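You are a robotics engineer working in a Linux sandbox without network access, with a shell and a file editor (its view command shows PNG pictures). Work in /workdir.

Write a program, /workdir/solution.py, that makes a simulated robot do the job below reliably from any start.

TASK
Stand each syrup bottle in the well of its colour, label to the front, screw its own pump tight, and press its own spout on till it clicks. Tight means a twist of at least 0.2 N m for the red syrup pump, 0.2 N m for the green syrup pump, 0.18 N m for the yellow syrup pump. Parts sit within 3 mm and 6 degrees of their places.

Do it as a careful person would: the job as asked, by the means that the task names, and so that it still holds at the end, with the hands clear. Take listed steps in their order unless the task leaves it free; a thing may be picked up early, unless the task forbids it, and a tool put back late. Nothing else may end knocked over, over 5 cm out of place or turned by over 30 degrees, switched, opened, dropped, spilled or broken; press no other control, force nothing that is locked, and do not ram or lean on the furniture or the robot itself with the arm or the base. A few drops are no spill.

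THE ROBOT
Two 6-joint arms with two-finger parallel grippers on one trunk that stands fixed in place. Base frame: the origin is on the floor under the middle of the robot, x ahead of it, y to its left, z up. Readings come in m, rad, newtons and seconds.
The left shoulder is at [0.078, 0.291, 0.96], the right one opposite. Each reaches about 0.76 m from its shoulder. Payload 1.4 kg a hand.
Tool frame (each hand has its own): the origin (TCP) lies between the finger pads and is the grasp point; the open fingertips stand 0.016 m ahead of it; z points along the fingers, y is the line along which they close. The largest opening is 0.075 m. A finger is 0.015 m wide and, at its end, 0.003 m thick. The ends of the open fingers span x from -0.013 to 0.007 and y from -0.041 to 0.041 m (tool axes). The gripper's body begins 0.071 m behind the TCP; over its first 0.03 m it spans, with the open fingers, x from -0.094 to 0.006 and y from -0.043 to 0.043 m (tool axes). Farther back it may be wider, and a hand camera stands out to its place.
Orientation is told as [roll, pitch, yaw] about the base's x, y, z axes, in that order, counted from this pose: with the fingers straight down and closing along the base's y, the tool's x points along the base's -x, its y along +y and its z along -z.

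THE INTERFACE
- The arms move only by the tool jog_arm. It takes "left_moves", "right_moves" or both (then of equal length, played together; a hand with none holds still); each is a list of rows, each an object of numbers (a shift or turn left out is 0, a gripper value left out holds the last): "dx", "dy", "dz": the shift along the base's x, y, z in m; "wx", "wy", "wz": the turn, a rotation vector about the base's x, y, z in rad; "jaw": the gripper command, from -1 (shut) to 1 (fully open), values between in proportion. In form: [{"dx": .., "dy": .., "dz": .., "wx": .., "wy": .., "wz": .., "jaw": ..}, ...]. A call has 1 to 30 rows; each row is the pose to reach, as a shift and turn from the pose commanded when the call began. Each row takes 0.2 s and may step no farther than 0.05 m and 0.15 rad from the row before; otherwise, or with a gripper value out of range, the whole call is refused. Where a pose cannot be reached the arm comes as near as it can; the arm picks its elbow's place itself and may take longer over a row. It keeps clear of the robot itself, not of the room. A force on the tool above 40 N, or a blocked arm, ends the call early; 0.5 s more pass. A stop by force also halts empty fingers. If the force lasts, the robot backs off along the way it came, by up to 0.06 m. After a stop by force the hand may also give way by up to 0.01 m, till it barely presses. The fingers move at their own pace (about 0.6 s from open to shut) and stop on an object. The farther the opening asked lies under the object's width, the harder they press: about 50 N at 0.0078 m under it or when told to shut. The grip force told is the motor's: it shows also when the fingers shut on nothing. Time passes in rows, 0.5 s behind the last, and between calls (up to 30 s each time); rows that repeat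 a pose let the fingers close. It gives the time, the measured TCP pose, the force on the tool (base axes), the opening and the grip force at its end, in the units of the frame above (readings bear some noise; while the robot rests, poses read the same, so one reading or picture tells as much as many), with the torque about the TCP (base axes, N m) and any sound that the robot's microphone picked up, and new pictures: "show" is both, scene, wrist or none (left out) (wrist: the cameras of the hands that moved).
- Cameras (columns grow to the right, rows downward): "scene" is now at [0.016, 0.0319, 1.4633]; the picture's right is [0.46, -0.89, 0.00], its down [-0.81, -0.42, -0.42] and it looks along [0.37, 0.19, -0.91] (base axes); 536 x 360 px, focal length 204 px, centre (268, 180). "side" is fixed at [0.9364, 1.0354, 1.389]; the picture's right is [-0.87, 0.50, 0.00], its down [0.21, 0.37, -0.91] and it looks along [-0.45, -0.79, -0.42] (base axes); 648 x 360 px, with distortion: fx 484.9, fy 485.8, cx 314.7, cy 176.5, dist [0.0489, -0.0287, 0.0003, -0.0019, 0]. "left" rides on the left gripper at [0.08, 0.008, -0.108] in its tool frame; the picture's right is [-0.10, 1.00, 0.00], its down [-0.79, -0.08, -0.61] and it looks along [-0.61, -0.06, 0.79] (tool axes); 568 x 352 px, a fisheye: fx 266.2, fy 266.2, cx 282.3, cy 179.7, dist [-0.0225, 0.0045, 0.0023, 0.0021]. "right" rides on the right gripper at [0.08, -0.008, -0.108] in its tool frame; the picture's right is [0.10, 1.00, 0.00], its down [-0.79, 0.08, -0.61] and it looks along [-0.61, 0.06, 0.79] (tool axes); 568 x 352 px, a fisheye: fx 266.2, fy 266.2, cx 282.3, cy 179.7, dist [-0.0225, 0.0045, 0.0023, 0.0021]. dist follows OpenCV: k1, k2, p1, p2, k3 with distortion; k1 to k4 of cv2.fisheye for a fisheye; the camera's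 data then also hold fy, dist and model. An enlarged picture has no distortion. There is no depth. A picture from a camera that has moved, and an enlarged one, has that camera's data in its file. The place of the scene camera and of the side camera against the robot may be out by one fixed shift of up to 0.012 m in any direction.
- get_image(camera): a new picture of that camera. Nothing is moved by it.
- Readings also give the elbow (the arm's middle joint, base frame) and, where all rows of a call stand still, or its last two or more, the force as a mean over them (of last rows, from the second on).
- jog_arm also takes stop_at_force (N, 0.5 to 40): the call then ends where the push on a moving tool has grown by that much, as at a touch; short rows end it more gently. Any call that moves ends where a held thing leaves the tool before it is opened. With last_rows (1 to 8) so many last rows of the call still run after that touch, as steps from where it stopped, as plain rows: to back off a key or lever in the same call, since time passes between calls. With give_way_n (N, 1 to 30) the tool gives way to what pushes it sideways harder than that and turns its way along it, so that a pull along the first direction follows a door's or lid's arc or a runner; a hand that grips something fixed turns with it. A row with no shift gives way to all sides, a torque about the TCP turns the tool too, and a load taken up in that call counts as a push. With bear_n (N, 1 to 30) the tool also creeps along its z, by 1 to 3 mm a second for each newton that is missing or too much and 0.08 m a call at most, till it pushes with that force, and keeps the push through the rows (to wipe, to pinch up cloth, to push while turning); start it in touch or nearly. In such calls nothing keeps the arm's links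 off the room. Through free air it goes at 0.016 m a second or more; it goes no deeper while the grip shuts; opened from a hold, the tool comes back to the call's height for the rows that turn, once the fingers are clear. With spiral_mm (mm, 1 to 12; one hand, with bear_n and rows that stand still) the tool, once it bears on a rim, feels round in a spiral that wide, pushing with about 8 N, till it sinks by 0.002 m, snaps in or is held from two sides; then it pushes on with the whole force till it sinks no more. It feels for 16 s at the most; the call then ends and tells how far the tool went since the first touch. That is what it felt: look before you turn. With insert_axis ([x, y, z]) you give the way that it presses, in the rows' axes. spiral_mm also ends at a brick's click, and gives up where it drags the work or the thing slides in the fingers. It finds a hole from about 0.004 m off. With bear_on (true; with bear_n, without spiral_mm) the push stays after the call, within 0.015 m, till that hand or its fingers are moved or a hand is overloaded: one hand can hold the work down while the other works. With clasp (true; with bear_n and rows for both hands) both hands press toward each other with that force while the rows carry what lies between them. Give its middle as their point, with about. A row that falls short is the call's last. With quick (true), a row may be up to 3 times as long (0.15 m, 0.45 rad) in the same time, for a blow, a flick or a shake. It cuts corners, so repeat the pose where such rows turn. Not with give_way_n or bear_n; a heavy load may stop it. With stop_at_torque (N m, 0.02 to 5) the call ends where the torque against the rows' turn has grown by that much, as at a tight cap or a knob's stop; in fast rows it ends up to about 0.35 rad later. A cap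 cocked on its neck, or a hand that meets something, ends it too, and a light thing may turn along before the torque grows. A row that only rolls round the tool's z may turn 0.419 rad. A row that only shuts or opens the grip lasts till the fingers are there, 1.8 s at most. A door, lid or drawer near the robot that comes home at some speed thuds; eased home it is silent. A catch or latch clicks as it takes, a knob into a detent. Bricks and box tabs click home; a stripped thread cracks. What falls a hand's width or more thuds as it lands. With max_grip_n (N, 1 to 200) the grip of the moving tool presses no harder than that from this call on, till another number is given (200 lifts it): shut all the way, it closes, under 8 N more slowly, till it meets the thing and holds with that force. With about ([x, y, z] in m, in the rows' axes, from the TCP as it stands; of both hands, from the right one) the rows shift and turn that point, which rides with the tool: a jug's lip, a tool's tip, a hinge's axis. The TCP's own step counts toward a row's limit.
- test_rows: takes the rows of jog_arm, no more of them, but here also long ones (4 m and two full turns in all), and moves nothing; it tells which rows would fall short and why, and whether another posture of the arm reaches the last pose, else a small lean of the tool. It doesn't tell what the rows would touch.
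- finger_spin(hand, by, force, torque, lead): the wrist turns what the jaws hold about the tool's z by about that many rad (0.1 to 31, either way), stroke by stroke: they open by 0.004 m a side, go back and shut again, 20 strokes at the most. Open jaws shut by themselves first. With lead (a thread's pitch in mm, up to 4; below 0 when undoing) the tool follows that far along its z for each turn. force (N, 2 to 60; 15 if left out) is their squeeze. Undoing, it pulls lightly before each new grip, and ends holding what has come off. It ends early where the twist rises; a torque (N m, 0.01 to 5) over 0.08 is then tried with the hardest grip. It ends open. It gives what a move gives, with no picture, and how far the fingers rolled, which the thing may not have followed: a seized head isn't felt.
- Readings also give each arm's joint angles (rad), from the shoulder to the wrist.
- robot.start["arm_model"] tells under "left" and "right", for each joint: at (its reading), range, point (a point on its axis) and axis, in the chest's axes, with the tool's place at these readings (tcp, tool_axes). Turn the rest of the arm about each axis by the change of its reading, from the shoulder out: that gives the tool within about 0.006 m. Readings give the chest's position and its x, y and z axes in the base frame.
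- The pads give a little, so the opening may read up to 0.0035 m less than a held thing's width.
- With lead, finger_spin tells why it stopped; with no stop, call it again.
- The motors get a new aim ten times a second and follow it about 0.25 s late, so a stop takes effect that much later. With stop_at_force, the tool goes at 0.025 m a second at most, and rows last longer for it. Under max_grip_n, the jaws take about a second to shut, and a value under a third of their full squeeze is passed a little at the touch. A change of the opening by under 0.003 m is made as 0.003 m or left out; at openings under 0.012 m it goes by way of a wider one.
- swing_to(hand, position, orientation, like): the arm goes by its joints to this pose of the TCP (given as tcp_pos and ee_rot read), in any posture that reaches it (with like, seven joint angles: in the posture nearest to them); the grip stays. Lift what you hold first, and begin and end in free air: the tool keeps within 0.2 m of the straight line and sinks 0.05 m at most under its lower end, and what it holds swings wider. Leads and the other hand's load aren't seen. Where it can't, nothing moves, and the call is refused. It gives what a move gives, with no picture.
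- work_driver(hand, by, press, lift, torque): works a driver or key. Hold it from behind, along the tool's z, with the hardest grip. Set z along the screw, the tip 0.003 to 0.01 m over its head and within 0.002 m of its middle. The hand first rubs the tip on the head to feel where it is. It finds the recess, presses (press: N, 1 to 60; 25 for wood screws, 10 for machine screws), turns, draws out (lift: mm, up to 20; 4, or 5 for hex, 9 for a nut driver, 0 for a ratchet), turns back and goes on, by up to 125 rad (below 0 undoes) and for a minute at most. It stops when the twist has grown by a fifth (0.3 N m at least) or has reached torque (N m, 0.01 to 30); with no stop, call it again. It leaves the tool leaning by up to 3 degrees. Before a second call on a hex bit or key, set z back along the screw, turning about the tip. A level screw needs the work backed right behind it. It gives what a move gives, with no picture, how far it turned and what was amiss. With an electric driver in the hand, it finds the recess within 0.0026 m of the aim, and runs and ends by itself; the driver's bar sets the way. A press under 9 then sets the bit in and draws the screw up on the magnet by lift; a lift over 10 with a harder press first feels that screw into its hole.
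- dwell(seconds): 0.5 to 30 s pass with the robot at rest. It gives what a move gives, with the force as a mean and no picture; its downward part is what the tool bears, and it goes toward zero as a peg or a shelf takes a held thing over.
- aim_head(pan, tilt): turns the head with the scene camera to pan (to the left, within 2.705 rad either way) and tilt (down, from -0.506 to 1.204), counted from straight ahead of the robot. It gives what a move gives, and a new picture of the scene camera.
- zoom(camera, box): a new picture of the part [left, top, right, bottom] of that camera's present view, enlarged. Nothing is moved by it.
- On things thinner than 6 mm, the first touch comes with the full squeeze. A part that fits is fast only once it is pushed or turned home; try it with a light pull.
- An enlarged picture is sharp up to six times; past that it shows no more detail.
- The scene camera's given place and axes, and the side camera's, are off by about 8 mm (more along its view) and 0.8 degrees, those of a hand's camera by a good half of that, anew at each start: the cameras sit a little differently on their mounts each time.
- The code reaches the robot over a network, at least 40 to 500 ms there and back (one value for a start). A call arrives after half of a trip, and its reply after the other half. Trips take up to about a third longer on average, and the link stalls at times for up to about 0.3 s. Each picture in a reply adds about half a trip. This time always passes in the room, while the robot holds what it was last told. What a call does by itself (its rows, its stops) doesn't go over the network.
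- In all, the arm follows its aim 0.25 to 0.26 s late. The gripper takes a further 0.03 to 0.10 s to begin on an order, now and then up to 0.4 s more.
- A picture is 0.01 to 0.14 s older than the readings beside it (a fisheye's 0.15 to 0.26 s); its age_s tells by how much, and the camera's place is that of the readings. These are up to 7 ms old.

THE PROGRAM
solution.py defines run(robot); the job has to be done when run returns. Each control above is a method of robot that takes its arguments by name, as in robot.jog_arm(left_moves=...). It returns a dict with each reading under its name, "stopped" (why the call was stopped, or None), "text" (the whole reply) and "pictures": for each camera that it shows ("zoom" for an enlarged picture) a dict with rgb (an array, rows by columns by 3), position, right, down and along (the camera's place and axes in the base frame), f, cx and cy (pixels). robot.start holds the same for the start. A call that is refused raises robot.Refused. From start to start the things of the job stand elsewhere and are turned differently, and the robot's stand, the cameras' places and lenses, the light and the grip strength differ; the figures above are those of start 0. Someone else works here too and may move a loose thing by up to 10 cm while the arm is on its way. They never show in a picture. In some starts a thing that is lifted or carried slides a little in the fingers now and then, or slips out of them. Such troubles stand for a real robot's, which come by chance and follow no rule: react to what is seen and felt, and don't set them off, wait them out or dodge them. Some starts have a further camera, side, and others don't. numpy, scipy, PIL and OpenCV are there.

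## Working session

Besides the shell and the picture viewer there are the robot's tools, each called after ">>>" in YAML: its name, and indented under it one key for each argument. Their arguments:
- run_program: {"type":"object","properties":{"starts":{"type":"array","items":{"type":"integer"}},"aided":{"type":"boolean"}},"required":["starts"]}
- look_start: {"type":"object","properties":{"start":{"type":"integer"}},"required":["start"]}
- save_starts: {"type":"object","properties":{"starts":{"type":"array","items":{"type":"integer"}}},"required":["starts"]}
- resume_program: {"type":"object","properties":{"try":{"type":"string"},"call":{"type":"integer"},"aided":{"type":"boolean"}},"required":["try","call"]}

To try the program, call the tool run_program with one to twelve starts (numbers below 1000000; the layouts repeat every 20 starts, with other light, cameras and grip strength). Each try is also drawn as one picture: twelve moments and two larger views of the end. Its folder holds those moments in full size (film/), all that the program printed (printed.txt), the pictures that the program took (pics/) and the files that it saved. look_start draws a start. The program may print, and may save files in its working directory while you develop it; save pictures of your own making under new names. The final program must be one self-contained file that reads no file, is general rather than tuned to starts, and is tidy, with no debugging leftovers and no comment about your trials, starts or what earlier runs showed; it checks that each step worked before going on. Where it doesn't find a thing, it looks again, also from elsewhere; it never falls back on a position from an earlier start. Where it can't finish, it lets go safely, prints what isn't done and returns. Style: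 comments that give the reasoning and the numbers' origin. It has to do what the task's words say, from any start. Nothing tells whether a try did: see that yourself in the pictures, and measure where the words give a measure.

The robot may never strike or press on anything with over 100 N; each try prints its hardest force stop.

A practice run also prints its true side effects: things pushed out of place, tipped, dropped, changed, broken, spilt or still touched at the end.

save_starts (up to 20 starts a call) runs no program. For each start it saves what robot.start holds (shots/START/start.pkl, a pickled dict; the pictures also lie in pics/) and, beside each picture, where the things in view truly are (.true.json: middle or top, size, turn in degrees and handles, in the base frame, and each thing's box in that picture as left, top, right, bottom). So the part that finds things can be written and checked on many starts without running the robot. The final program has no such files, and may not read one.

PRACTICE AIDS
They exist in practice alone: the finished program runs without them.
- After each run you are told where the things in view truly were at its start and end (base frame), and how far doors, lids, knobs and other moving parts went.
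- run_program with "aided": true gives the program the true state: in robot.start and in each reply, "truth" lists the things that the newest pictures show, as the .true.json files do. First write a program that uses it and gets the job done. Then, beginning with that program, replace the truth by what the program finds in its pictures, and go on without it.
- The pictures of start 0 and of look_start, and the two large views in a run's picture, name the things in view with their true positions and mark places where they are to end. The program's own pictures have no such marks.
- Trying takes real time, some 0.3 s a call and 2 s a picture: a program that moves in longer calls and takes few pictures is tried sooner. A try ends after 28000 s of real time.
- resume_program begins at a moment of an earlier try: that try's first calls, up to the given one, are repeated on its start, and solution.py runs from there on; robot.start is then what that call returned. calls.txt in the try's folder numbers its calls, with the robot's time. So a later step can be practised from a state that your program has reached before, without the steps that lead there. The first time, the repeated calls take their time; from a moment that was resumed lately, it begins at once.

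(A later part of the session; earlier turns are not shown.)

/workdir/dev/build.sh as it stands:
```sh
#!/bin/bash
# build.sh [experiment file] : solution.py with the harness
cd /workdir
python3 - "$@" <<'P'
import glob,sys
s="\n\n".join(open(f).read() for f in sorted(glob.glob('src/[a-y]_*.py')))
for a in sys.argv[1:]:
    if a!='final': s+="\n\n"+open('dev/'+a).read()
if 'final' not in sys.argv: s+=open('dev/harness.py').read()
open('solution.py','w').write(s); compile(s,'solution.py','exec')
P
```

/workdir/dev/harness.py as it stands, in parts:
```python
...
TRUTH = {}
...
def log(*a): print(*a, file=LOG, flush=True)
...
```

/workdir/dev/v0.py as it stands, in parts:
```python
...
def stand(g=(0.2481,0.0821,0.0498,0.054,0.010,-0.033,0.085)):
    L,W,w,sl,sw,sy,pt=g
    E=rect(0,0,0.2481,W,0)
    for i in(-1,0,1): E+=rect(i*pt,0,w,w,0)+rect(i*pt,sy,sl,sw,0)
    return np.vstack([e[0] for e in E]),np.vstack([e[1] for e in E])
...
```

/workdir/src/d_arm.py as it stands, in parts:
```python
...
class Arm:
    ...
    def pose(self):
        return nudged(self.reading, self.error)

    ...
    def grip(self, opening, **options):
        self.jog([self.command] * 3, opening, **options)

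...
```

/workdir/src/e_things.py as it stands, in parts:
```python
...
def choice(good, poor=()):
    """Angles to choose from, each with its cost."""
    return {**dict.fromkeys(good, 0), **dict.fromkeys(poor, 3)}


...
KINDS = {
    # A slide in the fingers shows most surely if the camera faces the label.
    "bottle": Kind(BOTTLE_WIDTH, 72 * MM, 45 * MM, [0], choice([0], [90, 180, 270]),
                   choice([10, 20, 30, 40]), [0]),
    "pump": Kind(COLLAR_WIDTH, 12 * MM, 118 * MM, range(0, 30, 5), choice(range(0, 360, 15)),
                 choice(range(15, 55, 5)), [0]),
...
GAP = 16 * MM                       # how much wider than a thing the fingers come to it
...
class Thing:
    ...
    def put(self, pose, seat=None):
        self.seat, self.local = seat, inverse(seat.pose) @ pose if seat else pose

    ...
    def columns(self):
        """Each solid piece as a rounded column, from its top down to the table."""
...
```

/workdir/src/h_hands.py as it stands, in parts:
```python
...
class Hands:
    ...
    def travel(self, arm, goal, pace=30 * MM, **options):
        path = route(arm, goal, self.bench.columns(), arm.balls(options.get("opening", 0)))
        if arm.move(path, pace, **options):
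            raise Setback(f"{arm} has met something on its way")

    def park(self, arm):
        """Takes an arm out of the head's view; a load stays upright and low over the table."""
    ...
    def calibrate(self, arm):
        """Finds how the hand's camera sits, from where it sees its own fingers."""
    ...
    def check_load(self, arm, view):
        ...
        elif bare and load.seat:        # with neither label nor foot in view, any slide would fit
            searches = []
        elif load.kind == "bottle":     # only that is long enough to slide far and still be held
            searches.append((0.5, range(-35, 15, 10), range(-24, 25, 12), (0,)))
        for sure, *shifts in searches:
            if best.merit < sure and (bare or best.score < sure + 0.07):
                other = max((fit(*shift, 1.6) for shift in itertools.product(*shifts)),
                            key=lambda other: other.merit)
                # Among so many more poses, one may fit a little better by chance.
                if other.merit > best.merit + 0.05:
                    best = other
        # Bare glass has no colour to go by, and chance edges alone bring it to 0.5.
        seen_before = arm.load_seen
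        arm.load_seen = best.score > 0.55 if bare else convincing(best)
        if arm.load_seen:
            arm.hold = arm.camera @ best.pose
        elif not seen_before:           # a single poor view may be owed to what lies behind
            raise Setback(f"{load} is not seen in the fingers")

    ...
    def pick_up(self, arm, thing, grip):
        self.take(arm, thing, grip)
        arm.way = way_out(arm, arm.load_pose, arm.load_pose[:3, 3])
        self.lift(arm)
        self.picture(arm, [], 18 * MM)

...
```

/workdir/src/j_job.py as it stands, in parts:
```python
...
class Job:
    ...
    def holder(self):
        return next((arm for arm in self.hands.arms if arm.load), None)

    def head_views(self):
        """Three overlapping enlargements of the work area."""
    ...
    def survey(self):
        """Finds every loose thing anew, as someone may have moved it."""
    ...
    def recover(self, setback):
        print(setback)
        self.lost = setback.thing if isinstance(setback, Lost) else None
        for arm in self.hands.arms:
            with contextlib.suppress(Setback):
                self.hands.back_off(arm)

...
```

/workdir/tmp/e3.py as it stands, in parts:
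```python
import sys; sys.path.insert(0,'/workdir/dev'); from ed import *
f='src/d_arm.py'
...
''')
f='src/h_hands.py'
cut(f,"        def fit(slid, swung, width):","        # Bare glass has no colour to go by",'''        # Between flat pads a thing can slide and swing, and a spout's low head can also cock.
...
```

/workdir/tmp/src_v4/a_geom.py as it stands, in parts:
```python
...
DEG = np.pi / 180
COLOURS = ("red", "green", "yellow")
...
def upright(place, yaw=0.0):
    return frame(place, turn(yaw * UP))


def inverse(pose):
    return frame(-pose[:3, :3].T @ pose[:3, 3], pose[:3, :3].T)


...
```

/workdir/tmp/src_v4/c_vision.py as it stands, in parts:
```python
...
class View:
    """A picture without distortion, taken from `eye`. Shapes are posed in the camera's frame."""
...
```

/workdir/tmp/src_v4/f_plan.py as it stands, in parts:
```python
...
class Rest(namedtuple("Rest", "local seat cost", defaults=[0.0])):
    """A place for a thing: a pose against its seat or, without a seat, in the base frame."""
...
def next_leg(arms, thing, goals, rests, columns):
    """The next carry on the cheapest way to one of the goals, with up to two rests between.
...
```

```bash
cd /workdir; cat > tmp/e4.py <<'E'
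import sys; sys.path.insert(0,'/workdir/dev'); from ed import *
f='src/h_hands.py'
sub(f,'''                # Among so many more poses, one may fit a little better by chance.
                if other.merit > best.merit + 0.05:
''','''                # Among so many more poses, one may fit a little better by chance, and up to 0.55.
                if other.merit > max(best.merit + 0.05, 0 if bare else 0.55):
''')
E
python3 tmp/e4.py; cat > dev/x23.py <<'P'
def experiment(robot):
    job = Job(robot); hands, bench = job.hands, job.bench
    for arm in hands.arms: hands.calibrate(arm); hands.park(arm)
    job.wide = View(robot.aim_head(pan=0.2, tilt=1.0)["pictures"]["scene"]); job.survey()
    rng = np.random.default_rng(int(abs(robot.start["right_tcp_pos"][1]) * 1e5) + int(robot.start["left_force"][0] * 10 + 50))
    parts = [bench.parts["spout", c] for c in COLOURS] + [bench.parts["pump", c] for c in rng.permutation(COLOURS)[:2]] + [bench.parts["bottle", rng.choice(COLOURS)]]
    for part in parts:
        try:
            z = {"spout": 0.915, "pump": 0.96, "bottle": 0.83}[part.kind]; y0 = part.pose[1, 3]; y1 = bench.stand.pose[1, 3]
            y = rng.uniform(min(y0, y1) + 0.03, max(y0, y1) + (0.3 if part.kind != "bottle" else 0))
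            spot = [rng.uniform(0.36, 0.5), y, z]
            goals = [Rest(upright(spot, a * DEG), None) for a in range(0, 360, 30)]
            leg = next_leg(hands.arms, part, goals, [], bench.columns(part))
            hands.pick_up(leg.arm, part, leg.grip)
            hands.travel(leg.arm, leg.rest.pose @ inverse(leg.arm.hold))
            leg.arm.load = leg.arm.way = leg.arm.at = None; part.put(None)
            leg.arm.grip(KINDS[part.kind].width + GAP); robot.dwell(seconds=2)
            hands.park(leg.arm)
            log("DROP", part, np.array(spot) * 1e3)
        except Setback as s:
            job.recover(s)
            if job.holder(): break
    for arm in hands.arms: hands.park(arm)
    r = robot.get_image(camera="scene")
    views = job.head_views()
    pickle.dump(([v.picture_ for v in views], job.wide.picture_, TRUTH, {str(t): (t.pose, str(t.seat)) for t in bench.standing}), open("fallen.pkl", "wb"))
    for n, t in TRUTH.items():
        if "corner" not in n: log("END", n, t["centre"], t.get("yaw"), t.get("tilt"), {k: v for k, v in t.items() if k not in "name centre yaw tilt box".split()})
P
dev/build.sh x23.py
```

```text
(no output)
```

>>> run_program:
  starts: [20,22,23,26,27,29,10,11,12,13]
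  aided: true

```text
start 20: the program ran to its end; ended at 283 s after 130 calls; force stops 0; side effects: none; picture: runs/043_start20/film.png
truly, at the start (base frame, m): syrup stand middle [0.437, 0.131, 0.749], turned -140.0 degrees; red syrup bottle middle [0.436, 0.424, 0.794], turned -83.0 degrees; green syrup bottle middle [0.531, 0.356, 0.794], turned -83.0 degrees; yellow syrup bottle middle [0.363, 0.334, 0.794], turned -83.0 degrees; red syrup pump middle [0.532, -0.193, 0.807], turned -90.0 degrees; red pump spout middle [0.36, -0.108, 0.745], turned -90.0 degrees; green syrup pump middle [0.362, -0.192, 0.807], turned -90.0 degrees; green pump spout middle [0.473, -0.108, 0.745], turned 173.0 degrees; yellow syrup pump middle [0.447, -0.192, 0.807], turned -90.0 degrees; yellow pump spout middle [0.53, -0.109, 0.745], turned -90.0 degrees; syrup pump tray middle [0.448, -0.15, 0.781], turned -90.0 degrees; syrup bottle tray middle [0.442, 0.384, 0.735], turned -83.0 degrees
truly, at the end (base frame, m): syrup stand middle [0.437, 0.131, 0.749], turned -140.0 degrees; red syrup bottle middle [0.437, 0.424, 0.794], turned -83.0 degrees; green syrup bottle middle [0.531, 0.356, 0.794], turned -83.0 degrees; yellow syrup bottle middle [0.47, 0.329, 0.794], turned -59.0 degrees; red syrup pump middle [0.531, -0.192, 0.807], turned -90.0 degrees; red pump spout middle [0.487, 0.408, 0.745], turned -59.0 degrees; green syrup pump middle [0.326, 0.435, 0.749], turned -166.0 degrees; green pump spout middle [0.391, 0.283, 0.753], turned -179.0 degrees; yellow syrup pump middle [0.014, 0.198, 0.062], turned 90.0 degrees; yellow pump spout middle [0.414, -0.013, 0.741], turned -61.0 degrees; syrup bottle tray middle [0.442, 0.384, 0.735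], turned -83.0 degrees

start 22: the program ran to its end; ended at 262 s after 132 calls; force stops 0; side effects: none; picture: runs/043_start22/film.png
truly, at the start (base frame, m): syrup stand middle [0.493, 0.066, 0.749], turned -119.0 degrees; red syrup bottle middle [0.478, 0.369, 0.794], turned -101.0 degrees; green syrup bottle middle [0.547, 0.274, 0.794], turned -101.0 degrees; yellow syrup bottle middle [0.38, 0.306, 0.794], turned -101.0 degrees; red syrup pump middle [0.568, -0.222, 0.807], turned -86.0 degrees; red pump spout middle [0.389, -0.152, 0.745], turned -86.0 degrees; green syrup pump middle [0.398, -0.236, 0.807], turned -86.0 degrees; green pump spout middle [0.474, -0.145, 0.745], turned -86.0 degrees; yellow syrup pump middle [0.483, -0.229, 0.807], turned -86.0 degrees; yellow pump spout middle [0.559, -0.139, 0.745], turned -86.0 degrees; syrup bottle tray middle [0.471, 0.329, 0.735], turned -101.0 degrees; syrup pump tray middle [0.48, -0.187, 0.781], turned -86.0 degrees
truly, at the end (base frame, m): syrup stand middle [0.493, 0.066, 0.749], turned -119.0 degrees; red syrup bottle middle [0.478, 0.369, 0.794], turned -101.0 degrees; green syrup bottle middle [0.428, 0.102, 0.754], turned -20.0 degrees; yellow syrup bottle middle [0.38, 0.306, 0.794], turned -101.0 degrees; red syrup pump middle [0.472, -0.134, 0.75], turned 164.0 degrees; red pump spout middle [0.345, 0.05, 0.741], turned 120.0 degrees; green syrup pump middle [0.378, -0.023, 0.746], turned -111.0 degrees; green pump spout middle [0.358, -0.041, 0.741], turned -94.0 degrees; yellow syrup pump middle [0.484, -0.229, 0.807], turned -85.0 degrees; yellow pump spout middle [0.353, 0.074, 0.741], turned 94.0 degrees; syrup bottle tray middle [0.471, 0.329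, 0.735], turned -101.0 degrees

start 23: the program ran to its end; ended at 292 s after 128 calls; force stops 0; side effects: none; picture: runs/043_start23/film.png
truly, at the start (base frame, m): syrup stand middle [0.48, 0.014, 0.749], turned -139.0 degrees; red syrup bottle middle [0.493, 0.319, 0.794], turned -87.0 degrees; green syrup bottle middle [0.582, 0.244, 0.794], turned -87.0 degrees; yellow syrup bottle middle [0.412, 0.235, 0.794], turned -87.0 degrees; red syrup pump middle [0.587, -0.269, 0.807], turned -94.0 degrees; red pump spout middle [0.42, -0.173, 0.745], turned -94.0 degrees; green syrup pump middle [0.417, -0.257, 0.807], turned -94.0 degrees; green pump spout middle [0.515, -0.196, 0.745], turned -77.0 degrees; yellow syrup pump middle [0.502, -0.263, 0.807], turned -94.0 degrees; yellow pump spout middle [0.59, -0.185, 0.745], turned -94.0 degrees; syrup bottle tray middle [0.495, 0.279, 0.735], turned -87.0 degrees; syrup pump tray middle [0.505, -0.221, 0.781], turned -94.0 degrees
truly, at the end (base frame, m): syrup stand middle [0.48, 0.014, 0.749], turned -139.0 degrees; red syrup bottle middle [0.344, 0.221, 0.76], turned 176.0 degrees; green syrup bottle middle [0.582, 0.244, 0.794], turned -87.0 degrees; yellow syrup bottle middle [0.412, 0.235, 0.794], turned -88.0 degrees; red syrup pump middle [0.397, 0.071, 0.745], turned -103.0 degrees; red pump spout middle [0.315, -0.159, 0.74], turned 77.0 degrees; green syrup pump middle [0.256, 0.138, 0.735], turned 63.0 degrees; green pump spout middle [0.29, 0.188, 0.739], turned 45.0 degrees; yellow syrup pump middle [0.503, -0.263, 0.807], turned -94.0 degrees; yellow pump spout middle [0.481, 0.009, 0.748], turned -23.0 degrees; syrup bottle tray middle [0.495, 0.279, 0.735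], turned -87.0 degrees

start 26: the program ran to its end; ended at 246 s after 130 calls; force stops 0; side effects: syrup pump yellow on the floor; picture: runs/043_start26/film.png
truly, at the start (base frame, m): syrup stand middle [0.441, 0.068, 0.749], turned -65.0 degrees; red syrup bottle middle [0.474, 0.365, 0.794], turned -88.0 degrees; green syrup bottle middle [0.563, 0.288, 0.794], turned -88.0 degrees; yellow syrup bottle middle [0.393, 0.281, 0.794], turned -88.0 degrees; red syrup pump middle [0.574, -0.229, 0.807], turned -86.0 degrees; red pump spout middle [0.397, -0.156, 0.745], turned -86.0 degrees; green syrup pump middle [0.405, -0.239, 0.807], turned -86.0 degrees; green pump spout middle [0.482, -0.15, 0.745], turned -86.0 degrees; yellow syrup pump middle [0.49, -0.234, 0.807], turned -86.0 degrees; yellow pump spout middle [0.567, -0.145, 0.745], turned -86.0 degrees; syrup pump tray middle [0.487, -0.192, 0.781], turned -86.0 degrees; syrup bottle tray middle [0.476, 0.325, 0.735], turned -88.0 degrees
truly, at the end (base frame, m): syrup stand middle [0.441, 0.068, 0.749], turned -65.0 degrees; red syrup bottle middle [0.474, 0.365, 0.794], turned -88.0 degrees; green syrup bottle middle [0.563, 0.288, 0.794], turned -88.0 degrees; yellow syrup bottle middle [0.463, 0.203, 0.79], turned -83.0 degrees; red syrup pump middle [0.416, -0.266, 0.75], turned -3.0 degrees; red pump spout middle [0.521, -0.118, 0.746], turned 136.0 degrees; green syrup pump middle [0.406, -0.242, 0.808], turned -87.0 degrees; green pump spout middle [0.419, -0.083, 0.739], turned -69.0 degrees; yellow syrup pump middle [0.237, -0.126, 0.034], turned -104.0 degrees; yellow pump spout middle [0.371, -0.124, 0.745], turned -88.0 degrees; syrup bottle tray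 middle [0.476, 0.325, 0.735], turned -88.0 degrees; syrup pump tray middle [0.488, -0.193, 0.781], turned -87.0 degrees

start 27: the program ran to its end; ended at 248 s after 133 calls; force stops 0; side effects: none; picture: runs/043_start27/film.png
truly, at the start (base frame, m): syrup stand middle [0.481, 0.117, 0.749], turned -67.0 degrees; red syrup bottle middle [0.479, 0.419, 0.794], turned -96.0 degrees; green syrup bottle middle [0.555, 0.331, 0.794], turned -96.0 degrees; yellow syrup bottle middle [0.386, 0.348, 0.794], turned -96.0 degrees; red syrup pump middle [0.577, -0.18, 0.807], turned -90.0 degrees; red pump spout middle [0.404, -0.097, 0.745], turned -90.0 degrees; green syrup pump middle [0.407, -0.181, 0.807], turned -90.0 degrees; green pump spout middle [0.494, -0.097, 0.745], turned 19.0 degrees; yellow syrup pump middle [0.492, -0.18, 0.807], turned -90.0 degrees; yellow pump spout middle [0.574, -0.096, 0.745], turned -90.0 degrees; syrup bottle tray middle [0.475, 0.379, 0.735], turned -96.0 degrees; syrup pump tray middle [0.492, -0.138, 0.781], turned -90.0 degrees
truly, at the end (base frame, m): syrup stand middle [0.481, 0.117, 0.749], turned -67.0 degrees; red syrup bottle middle [0.479, 0.42, 0.794], turned -97.0 degrees; green syrup bottle middle [0.555, 0.331, 0.794], turned -96.0 degrees; yellow syrup bottle middle [0.487, 0.305, 0.771], turned -96.0 degrees; red syrup pump middle [0.366, -0.012, 0.745], turned -170.0 degrees; red pump spout middle [0.39, 0.185, 0.74], turned -73.0 degrees; green syrup pump middle [0.407, -0.181, 0.807], turned -90.0 degrees; green pump spout middle [0.463, 0.333, 0.743], turned 55.0 degrees; yellow syrup pump middle [0.499, 0.336, 0.749], turned 29.0 degrees; yellow pump spout middle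 [0.305, 0.267, 0.74], turned -51.0 degrees; syrup bottle tray middle [0.475, 0.379, 0.735], turned -96.0 degrees

start 29: the program ran to its end; ended at 281 s after 128 calls; force stops 0; side effects: none; picture: runs/043_start29/film.png
truly, at the start (base frame, m): syrup stand middle [0.437, 0.11, 0.749], turned -131.0 degrees; red syrup bottle middle [0.475, 0.425, 0.794], turned -86.0 degrees; green syrup bottle middle [0.566, 0.352, 0.794], turned -86.0 degrees; yellow syrup bottle middle [0.396, 0.338, 0.794], turned -86.0 degrees; red syrup pump middle [0.57, -0.177, 0.807], turned -90.0 degrees; red pump spout middle [0.397, -0.093, 0.745], turned -90.0 degrees; green syrup pump middle [0.4, -0.177, 0.807], turned -90.0 degrees; green pump spout middle [0.476, -0.095, 0.745], turned -128.0 degrees; yellow syrup pump middle [0.485, -0.177, 0.807], turned -90.0 degrees; yellow pump spout middle [0.567, -0.093, 0.745], turned -90.0 degrees; syrup bottle tray middle [0.478, 0.385, 0.735], turned -86.0 degrees; syrup pump tray middle [0.485, -0.135, 0.781], turned -90.0 degrees
truly, at the end (base frame, m): syrup stand middle [0.437, 0.11, 0.749], turned -131.0 degrees; red syrup bottle middle [0.475, 0.425, 0.794], turned -86.0 degrees; green syrup bottle middle [0.32, 0.152, 0.754], turned -25.0 degrees; yellow syrup bottle middle [0.396, 0.338, 0.794], turned -86.0 degrees; red syrup pump middle [0.347, 0.043, 0.77], turned -75.0 degrees; red pump spout middle [0.404, 0.258, 0.74], turned -152.0 degrees; green syrup pump middle [0.429, 0.289, 0.75], turned -59.0 degrees; green pump spout middle [0.457, 0.11, 0.763], turned 49.0 degrees; yellow syrup pump middle [0.486, -0.177, 0.807], turned -90.0 degrees; yellow pump spout middle [0.4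, -0.102, 0.745], turned 15.0 degrees; syrup bottle tray middle [0.478, 0.385, 0.735], turned -86.0 degrees

start 10: the program ran to its end; ended at 257 s after 129 calls; force stops 0; side effects: none; picture: runs/043_start10/film.png
truly, at the start (base frame, m): syrup stand middle [0.445, 0.164, 0.749], turned -87.0 degrees; red syrup bottle middle [0.423, 0.465, 0.794], turned -97.0 degrees; green syrup bottle middle [0.497, 0.375, 0.794], turned -97.0 degrees; yellow syrup bottle middle [0.329, 0.396, 0.794], turned -97.0 degrees; red syrup pump middle [0.527, -0.135, 0.807], turned -93.0 degrees; red pump spout middle [0.358, -0.043, 0.745], turned -93.0 degrees; green syrup pump middle [0.357, -0.127, 0.807], turned -93.0 degrees; green pump spout middle [0.443, -0.047, 0.745], turned -93.0 degrees; yellow syrup pump middle [0.442, -0.131, 0.807], turned -93.0 degrees; yellow pump spout middle [0.528, -0.051, 0.745], turned -93.0 degrees; syrup bottle tray middle [0.418, 0.425, 0.735], turned -97.0 degrees; syrup pump tray middle [0.444, -0.089, 0.781], turned -93.0 degrees
truly, at the end (base frame, m): syrup stand middle [0.445, 0.164, 0.749], turned -87.0 degrees; red syrup bottle middle [0.476, 0.206, 0.827], turned -90.0 degrees; green syrup bottle middle [0.497, 0.375, 0.794], turned -97.0 degrees; yellow syrup bottle middle [0.329, 0.396, 0.794], turned -97.0 degrees; red syrup pump middle [0.513, 0.467, 0.746], turned -55.0 degrees; red pump spout middle [0.45, 0.071, 0.749], turned -145.0 degrees; green syrup pump middle [0.514, -0.234, 0.071], turned 66.0 degrees; green pump spout middle [0.364, 0.197, 0.741], turned -87.0 degrees; yellow syrup pump middle [0.441, -0.13, 0.807], turned -92.0 degrees; yellow pump spout middle [0.406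, 0.366, 0.744], turned -125.0 degrees; syrup bottle tray middle [0.418, 0.425, 0.735], turned -97.0 degrees

start 11: the program ran to its end; ended at 251 s after 133 calls; force stops 0; side effects: none; picture: runs/043_start11/film.png
truly, at the start (base frame, m): syrup stand middle [0.388, 0.147, 0.749], turned 0.0 degrees; red syrup bottle middle [0.446, 0.401, 0.794], turned -86.0 degrees; green syrup bottle middle [0.537, 0.328, 0.794], turned -86.0 degrees; yellow syrup bottle middle [0.368, 0.315, 0.794], turned -86.0 degrees; red syrup pump middle [0.529, -0.186, 0.807], turned -93.0 degrees; red pump spout middle [0.36, -0.094, 0.745], turned -93.0 degrees; green syrup pump middle [0.359, -0.178, 0.807], turned -93.0 degrees; green pump spout middle [0.446, -0.095, 0.745], turned 149.0 degrees; yellow syrup pump middle [0.444, -0.182, 0.807], turned -93.0 degrees; yellow pump spout middle [0.53, -0.102, 0.745], turned -93.0 degrees; syrup bottle tray middle [0.449, 0.361, 0.735], turned -86.0 degrees; syrup pump tray middle [0.446, -0.14, 0.781], turned -93.0 degrees
truly, at the end (base frame, m): syrup stand middle [0.388, 0.147, 0.749], turned 0.0 degrees; red syrup bottle middle [0.446, 0.401, 0.794], turned -85.0 degrees; green syrup bottle middle [0.537, 0.328, 0.794], turned -86.0 degrees; yellow syrup bottle middle [0.413, 0.278, 0.763], turned 95.0 degrees; red syrup pump middle [0.453, 0.003, 0.746], turned 126.0 degrees; red pump spout middle [0.38, -0.007, 0.741], turned -90.0 degrees; green syrup pump middle [0.335, -0.15, 0.749], turned 85.0 degrees; green pump spout middle [0.343, 0.252, 0.741], turned -151.0 degrees; yellow syrup pump middle [0.445, -0.182, 0.807], turned -93.0 degrees; yellow pump spout middle [0.44, 0.351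, 0.745], turned -24.0 degrees; syrup bottle tray middle [0.449, 0.361, 0.735], turned -86.0 degrees

start 12: the program ran to its end; ended at 266 s after 131 calls; force stops 0; side effects: syrup pump red on the floor; picture: runs/043_start12/film.png
truly, at the start (base frame, m): syrup stand middle [0.48, 0.168, 0.749], turned -113.0 degrees; red syrup bottle middle [0.435, 0.455, 0.794], turned -90.0 degrees; green syrup bottle middle [0.52, 0.375, 0.794], turned -90.0 degrees; yellow syrup bottle middle [0.35, 0.375, 0.794], turned -90.0 degrees; red syrup pump middle [0.535, -0.13, 0.807], turned -87.0 degrees; red pump spout middle [0.358, -0.054, 0.745], turned -87.0 degrees; green syrup pump middle [0.365, -0.138, 0.807], turned -87.0 degrees; green pump spout middle [0.443, -0.05, 0.745], turned -87.0 degrees; yellow syrup pump middle [0.45, -0.134, 0.807], turned -87.0 degrees; yellow pump spout middle [0.528, -0.046, 0.745], turned -87.0 degrees; syrup pump tray middle [0.448, -0.092, 0.781], turned -87.0 degrees; syrup bottle tray middle [0.435, 0.415, 0.735], turned -90.0 degrees; syrup bar leaflet middle [0.747, 0.119, 0.863], turned -97.0 degrees
truly, at the end (base frame, m): syrup stand middle [0.48, 0.168, 0.749], turned -113.0 degrees; red syrup bottle middle [0.436, 0.464, 0.794], turned -78.0 degrees; green syrup bottle middle [0.473, 0.409, 0.758], turned -13.0 degrees; yellow syrup bottle middle [0.35, 0.375, 0.794], turned -90.0 degrees; red syrup pump middle [-0.333, 0.387, 0.016], turned -30.0 degrees; red pump spout middle [0.44, 0.238, 0.74], turned -114.0 degrees; green syrup pump middle [0.266, 0.2, 0.746], turned -132.0 degrees; green pump spout middle [0.351, 0.329, 0.744], turned 173.0 degrees; yellow syrup pump middle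 [0.447, -0.132, 0.807], turned -86.0 degrees; yellow pump spout middle [0.401, 0.237, 0.739], turned 67.0 degrees; syrup bottle tray middle [0.435, 0.415, 0.735], turned -90.0 degrees

start 13: the program ran to its end; ended at 276 s after 132 calls; force stops 0; side effects: syrup pump yellow on the floor; picture: runs/043_start13/film.png
truly, at the start (base frame, m): syrup stand middle [0.476, 0.057, 0.749], turned -150.0 degrees; red syrup bottle middle [0.487, 0.363, 0.794], turned -104.0 degrees; green syrup bottle middle [0.551, 0.265, 0.794], turned -104.0 degrees; yellow syrup bottle middle [0.386, 0.305, 0.794], turned -104.0 degrees; red syrup pump middle [0.573, -0.227, 0.807], turned -95.0 degrees; red pump spout middle [0.408, -0.128, 0.745], turned -95.0 degrees; green syrup pump middle [0.404, -0.212, 0.807], turned -95.0 degrees; green pump spout middle [0.493, -0.135, 0.745], turned -95.0 degrees; yellow syrup pump middle [0.488, -0.219, 0.807], turned -95.0 degrees; yellow pump spout middle [0.578, -0.143, 0.745], turned -95.0 degrees; syrup bottle tray middle [0.478, 0.324, 0.735], turned -104.0 degrees; syrup pump tray middle [0.492, -0.177, 0.781], turned -95.0 degrees
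truly, at the end (base frame, m): syrup stand middle [0.476, 0.057, 0.749], turned -150.0 degrees; red syrup bottle middle [0.487, 0.363, 0.794], turned -104.0 degrees; green syrup bottle middle [0.551, 0.265, 0.794], turned -104.0 degrees; yellow syrup bottle middle [0.399, 0.192, 0.754], turned -113.0 degrees; red syrup pump middle [0.574, -0.227, 0.807], turned -95.0 degrees; red pump spout middle [0.417, 0.251, 0.745], turned -65.0 degrees; green syrup pump middle [0.491, -0.027, 0.746], turned -78.0 degrees; green pump spout middle [0.5, 0.18, 0.739], turned -8.0 degrees; yellow syrup pump middle [0.317, 0.354, 0.016], turned -9.0 degrees; yellow pump spout middle [0.464, -0.029, 0.741], turned 157.0 degrees; syrup bottle tray middle [0.478, 0.324, 0.735], turned -104.0 degrees
```

```bash
cd /workdir; ls; wc -l src/*; ls runs | tail -30; cat dev/build.sh
```

```text
dev
pics
runs
shots
solution.py
src
start0
tmp
  115 src/a_geom.py
  173 src/b_shapes.py
  263 src/c_vision.py
  235 src/d_arm.py
  133 src/e_things.py
  201 src/f_plan.py
  173 src/g_bench.py
  255 src/h_hands.py
  234 src/i_skills.py
  216 src/j_job.py
 1998 total
038_start63
038_start65
038_start68
038_start78
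038_start79
039_start101
039_start103
039_start104
039_start105
039_start107
039_start108
039_start109
039_start114
039_start115
039_start117
039_start118
039_start119
040_start118
041_start118
042_start118
043_start10
043_start11
043_start12
043_start13
043_start20
043_start22
043_start23
043_start26
043_start27
043_start29
#!/bin/bash
# build.sh [experiment file] : solution.py with the harness
cd /workdir
python3 - "$@" <<'P'
import glob,sys
s="\n\n".join(open(f).read() for f in sorted(glob.glob('src/[a-y]_*.py')))
for a in sys.argv[1:]:
    if a!='final': s+="\n\n"+open('dev/'+a).read()
if 'final' not in sys.argv: s+=open('dev/harness.py').read()
open('solution.py','w').write(s); compile(s,'solution.py','exec')
P
```

```bash
cd /workdir; cat src/a_geom* src/b_shapes*
```

```text
import contextlib
import copy
import itertools
from collections import namedtuple

import cv2
import numpy as np
from scipy.spatial.transform import Rotation

MM = 1e-3
DEG = np.pi / 180
COLOURS = ("red", "green", "yellow")
UP = np.array([0.0, 0.0, 1.0])


class Setback(Exception):
    """A step has not worked."""


# ---------------------------------------------------------------- poses (4 x 4 matrices)

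def turn(vector):
    return Rotation.from_rotvec(vector).as_matrix()


def turn_vector(matrix):
    return Rotation.from_matrix(matrix[:3, :3]).as_rotvec()


def squared(axes):
    """The rotation that is nearest to these rounded axes."""
    left, _, right = np.linalg.svd(axes)
    return left @ right


def frame(place=(0, 0, 0), axes=np.eye(3)):
    pose = np.eye(4)
    pose[:3, :3], pose[:3, 3] = axes, place
    return pose


def upright(place, yaw=0.0):
    return frame(place, turn(yaw * UP))


def inverse(pose):
    return frame(-pose[:3, :3].T @ pose[:3, 3], pose[:3, :3].T)


def carry(pose, points):
    return np.asarray(points) @ pose[:3, :3].T + pose[:3, 3]


def each(matrices, vectors):
    return (matrices @ vectors[..., None])[..., 0]


def raised(pose, height):
    return frame(height * UP) @ pose


def offset(start, end):
    """The shift and the turn (about the pose's own origin, in base axes) between two poses."""
    return np.r_[end[:3, 3] - start[:3, 3], turn_vector(end[:3, :3] @ start[:3, :3].T)]


def nudged(poses, by):
    poses = poses.copy()
    poses[..., :3, 3] += by[:3]
    poses[..., :3, :3] = turn(by[3:]) @ poses[..., :3, :3]
    return poses


def between(path, shift, angle):
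    """Poses along a path, without its first, no farther apart than this shift and angle."""
    poses = []
    for start, end in zip(path, path[1:]):
        steps = max(1, int(np.ceil(max(np.divide(apart(start, end), (shift, angle))))))
        poses += [nudged(start, offset(start, end) * (k + 1) / steps) for k in range(steps)]
    return poses


def unit(vector):
    return vector / np.linalg.norm(vector, axis=-1, keepdims=True)


def wrap(angle):
    return (angle + np.pi) % (2 * np.pi) - np.pi


def heading(angle):
    return np.array([np.cos(angle), np.sin(angle), 0.0])


def yaw_of(pose):
    """The turn about the vertical of a pose that is nearly upright."""
    return np.arctan2(pose[1, 0] - pose[0, 1], pose[0, 0] + pose[1, 1])


def level(pose):
    return upright(pose[:3, 3], yaw_of(pose))


def swing(start, end):
    """The smallest rotation that takes one direction to another."""
    axis = np.cross(unit(start), unit(end))
    size = np.linalg.norm(axis)
    return turn(axis * np.arctan2(size, unit(start) @ unit(end)) / max(size, 1e-12))


def apart(a, b):
    """The distance and the angle between two poses."""
    return np.linalg.norm(a[:3, 3] - b[:3, 3]), np.linalg.norm(turn_vector(inverse(a) @ b))


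# ---------------------------------------------------------------- the things' shapes
#
# A shape is a list of convex pieces, each a cloud of points with a paint. All sizes are in mm,
# measured in enlarged pictures. A thing's z is up and its x points from its front to its back.
# A piece hides the outline of the pieces of its own and of lower layers. One with a `facing`
# is flat and shows from that side only. A "cover" only hides. Two paints are mere lines, which
# hide nothing: "edge" stands for any contrast at all, and "rim" for a thin bright line.

Piece = namedtuple("Piece", "points paint layer facing")
LINES = ("edge", "rim")

TABLE = 0.730
TRAY = TABLE + 4 * MM           # a tray's floor
STAND_TOP = TABLE + 37 * MM
RACK_TOP = TABLE + 103 * MM
PITCH = 85 * MM                 # of the wells, and of the rack's holes
WELL_DEPTH = 28 * MM
BOTTLE_WIDTH = 48 * MM
BOTTLE_HEIGHT = 120 * MM
COLLAR_WIDTH = 33 * MM
TUBE_LENGTH = 95 * MM           # below the collar's lower edge, the pump's origin
PUMP_LOOSE = 114 * MM           # the pump's origin over the bottle's foot, on the thread's start
PUMP_TIGHT = 105 * MM           # and three turns later
STEM_TIP = 43.7 * MM            # over the pump's origin
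SPOUT_HOME = 34 * MM
HEAD_WIDTH = 28 * MM


def piece(points, paint, layer=0, facing=None):
    return Piece(np.array(points, float) * MM, paint, layer, facing)


def ring(radius, z, square=0.0):
    """A circle, or with `square` a square of that half-width whose corners have that radius."""
    angles = (np.arange(48) + 0.5) * np.pi / 24
    around = np.c_[np.cos(angles), np.sin(angles)]
    return np.c_[around * radius + np.sign(around) * max(square - radius, 0), np.full(48, z)]


def drum(radius, low, high):
    return np.vstack([ring(radius, low), ring(radius, high)])


def rod(start, end, radius):
    circle = ring(radius, 0) @ swing(UP, np.subtract(end, start)).T
    return np.vstack([circle + start, circle + end])


def box(xs, ys, zs):
    return np.array(list(itertools.product(xs, ys, zs)), float)


def placed(shape, pose, paint=None, rise=0):
    """A shape as a part of a larger one."""
    return [Piece(carry(pose, p.points), paint or p.paint, p.layer + rise,
                  None if p.facing is None else pose[:3, :3] @ p.facing) for p in shape]


def well(colour):
    """Where a bottle's foot belongs, seen from the middle of the stand's top."""
    return frame([0, (1 - COLOURS.index(colour)) * PITCH, -WELL_DEPTH])


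def holes():
    """Where pumps hang, seen from the middle of the rack's top."""
    return [frame([k * PITCH, 0, 0]) for k in (-1, 0, 1)]


def stand_shape():
    shape = [piece(box((-40.9, 40.9), (-123.9, 123.9), (-27.5, 0)), "wood"),
             piece(box((-40.9, 40.9), (-123.9, 123.9), (0,)), "edge", 1)]
    for colour in COLOURS:
        y = well(colour)[1, 3] / MM
        shape += [piece(box((-24.85, 24.85), (y - 24.85, y + 24.85), (0,)), "edge", 2),
                  piece(box((-39, -29), (y - 27, y + 27), (0.4,)), colour, 2),
                  piece(box((-41.4,), (y - 26.8, y + 26.8), (-22.6, -5)), colour, 2, (-1, 0, 0))]
    return shape


def bottle_shape(colour, foot):
    """A bottle whose foot is "hidden" in a well, "standing" on a top, or "free"."""
    low = {"hidden": WELL_DEPTH / MM, "standing": 1, "free": 2.2}[foot]
    body = np.vstack([ring(7.3, low, 24.1), ring(7.3, 88, 24.1), ring(13, 103)])
    shape = [piece(body, "glass"), piece(drum(13, 103, 120), "glass"),
             piece(ring(12, 120), "rim", 1),
             piece(box((-24.2,), (-16.9, 16.9), (38.3, 81.8)), colour, 2, (-1, 0, 0))]
    # Where the foot touches a top, it makes a bright line. Else its thick floor shows better.
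    return shape + {"hidden": [], "standing": [piece(ring(7.3, -0.3, 22.8), "rim", 1)],
                    "free": [piece(ring(5, 4.5, 21.9), "glass", 1)]}[foot]


def pump_shape(colour, whole=True):
    """The pump, or the part that shows above the rack or a bottle."""
    shape = [piece(drum(16.6, 0, 18.05), colour, 1),
             piece(drum(9.1, 18, 24.05), colour, 1),
             piece(ring(16.6, 18.05), "edge", 2),
             piece(drum(6.5, 24, 34.05), "white", 2),
             piece(np.vstack([drum(4, 34, 42), ring(2.8, 43.7)]), "white", 2)]
    if whole:
        shape += [piece(drum(3, -95, -24), "white"),
                  piece(np.vstack([drum(7, -17, 0), ring(3, -24)]), "cover")]
    return shape


def spout_shape(colour):
    return [piece(drum(7.9, 0, 10.8), colour),
            piece(np.vstack([drum(13.95, 10.8, 19.9), ring(12, 21.9)]), colour),
            piece(ring(12, 21.9), "edge", 1),
            piece(rod((-12, 0, 15.95), (-35.3, 0, 15.2), 3.8), colour),
            piece(rod((-35.3, 0, 15.5), (-40.1, 0, 8.9), 3.7), colour)]


def rack_shape():
    shape = [piece(box((-118, 118), (-22, 22), (-6.3, 0)), "white", 1),
             piece(box((-118, 118), (-22, 22), (0,)), "edge", 2)]
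    shape += [piece(carry(hole, ring(8.5, 0) * MM) / MM, "edge", 2) for hole in holes()]
    return shape + [piece(box((118 * end, 112 * end), (-22, 22), (-99, -6.3)), "white")
                    for end in (-1, 1)]


def finger_shape(opening):
    """Both fingers in the tool's frame: the thin end, and the wedge behind it."""
    shape = []
    for side in (-1, 1):
        def cut(z, back, inner, outer):
            return box((back, 5), side * (opening / MM / 2 + np.array([inner, outer])), (z,))
        knee = cut(-11, -31, 1, 7.7)
        shape += [piece(np.vstack([cut(16, -6, 0.1, 2.8), cut(2, -18.5, 0.1, 4), knee]), "black"),
                  piece(np.vstack([knee, cut(-50, -63, 2.9, 23.8)]), "black")]
    return shape


def outline(shape, eye, step):
    """Points on the shape's edges as they show from `eye`, about `step` apart.

    Gives the points, their tangents and their paints. A convex piece's edge is the hull of its
    picture; that is taken through a lens aimed at the shape, so that no point lies behind it.
    """
    lens = swing(UP, unit(np.vstack([p.points for p in shape if p.paint != "cover"]) - eye).mean(0))

    def flat(points):
        rays = (points - eye) @ lens
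        return rays[:, :2] / np.maximum(rays[:, 2:], 1e-3)

    loops = []
    for p in shape:
        ahead = (unit(p.points - eye) @ lens[:, 2]).min() > 0.05
        if ahead and (p.facing is None or unit(eye - p.points.mean(0)) @ p.facing > 0.15):
            hull = cv2.convexHull(np.float32(flat(p.points) * 1e3), returnPoints=False)[:, 0]
            loop = p.points[np.r_[hull, hull[0]]]
            corners = flat(loop)
            outward = unit(np.diff(corners, axis=0) @ [[0, -1], [1, 0]] + 1e-12)
            loops.append((p, loop, outward, (outward * corners[1:]).sum(1)))
    points, tangents, paints = [np.zeros((0, 3))], [np.zeros((0, 3))], []
    for p, loop, _, _ in loops:
        if p.paint == "cover":
            continue
        run = np.r_[0, np.cumsum(np.linalg.norm(np.diff(loop, axis=0), axis=1))]
        stops = np.arange(step / 2, run[-1], step)
        side = np.searchsorted(run, stops) - 1
        along = unit(loop[side + 1] - loop[side])
        spots = loop[side] + along * (stops - run[side])[:, None]
        seen = np.ones(len(spots), bool)
        margin = 0.5 * MM / np.linalg.norm(spots.mean(0) - eye)
        for other, _, outward, reach in loops:
            if other is not p and other.layer >= p.layer and other.paint not in LINES:
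                seen &= (flat(spots) @ outward.T - reach).max(1) > margin
        points.append(spots[seen])
        tangents.append(along[seen])
        paints += [p.paint] * seen.sum()
    return np.vstack(points), np.vstack(tangents), np.array(paints)
```

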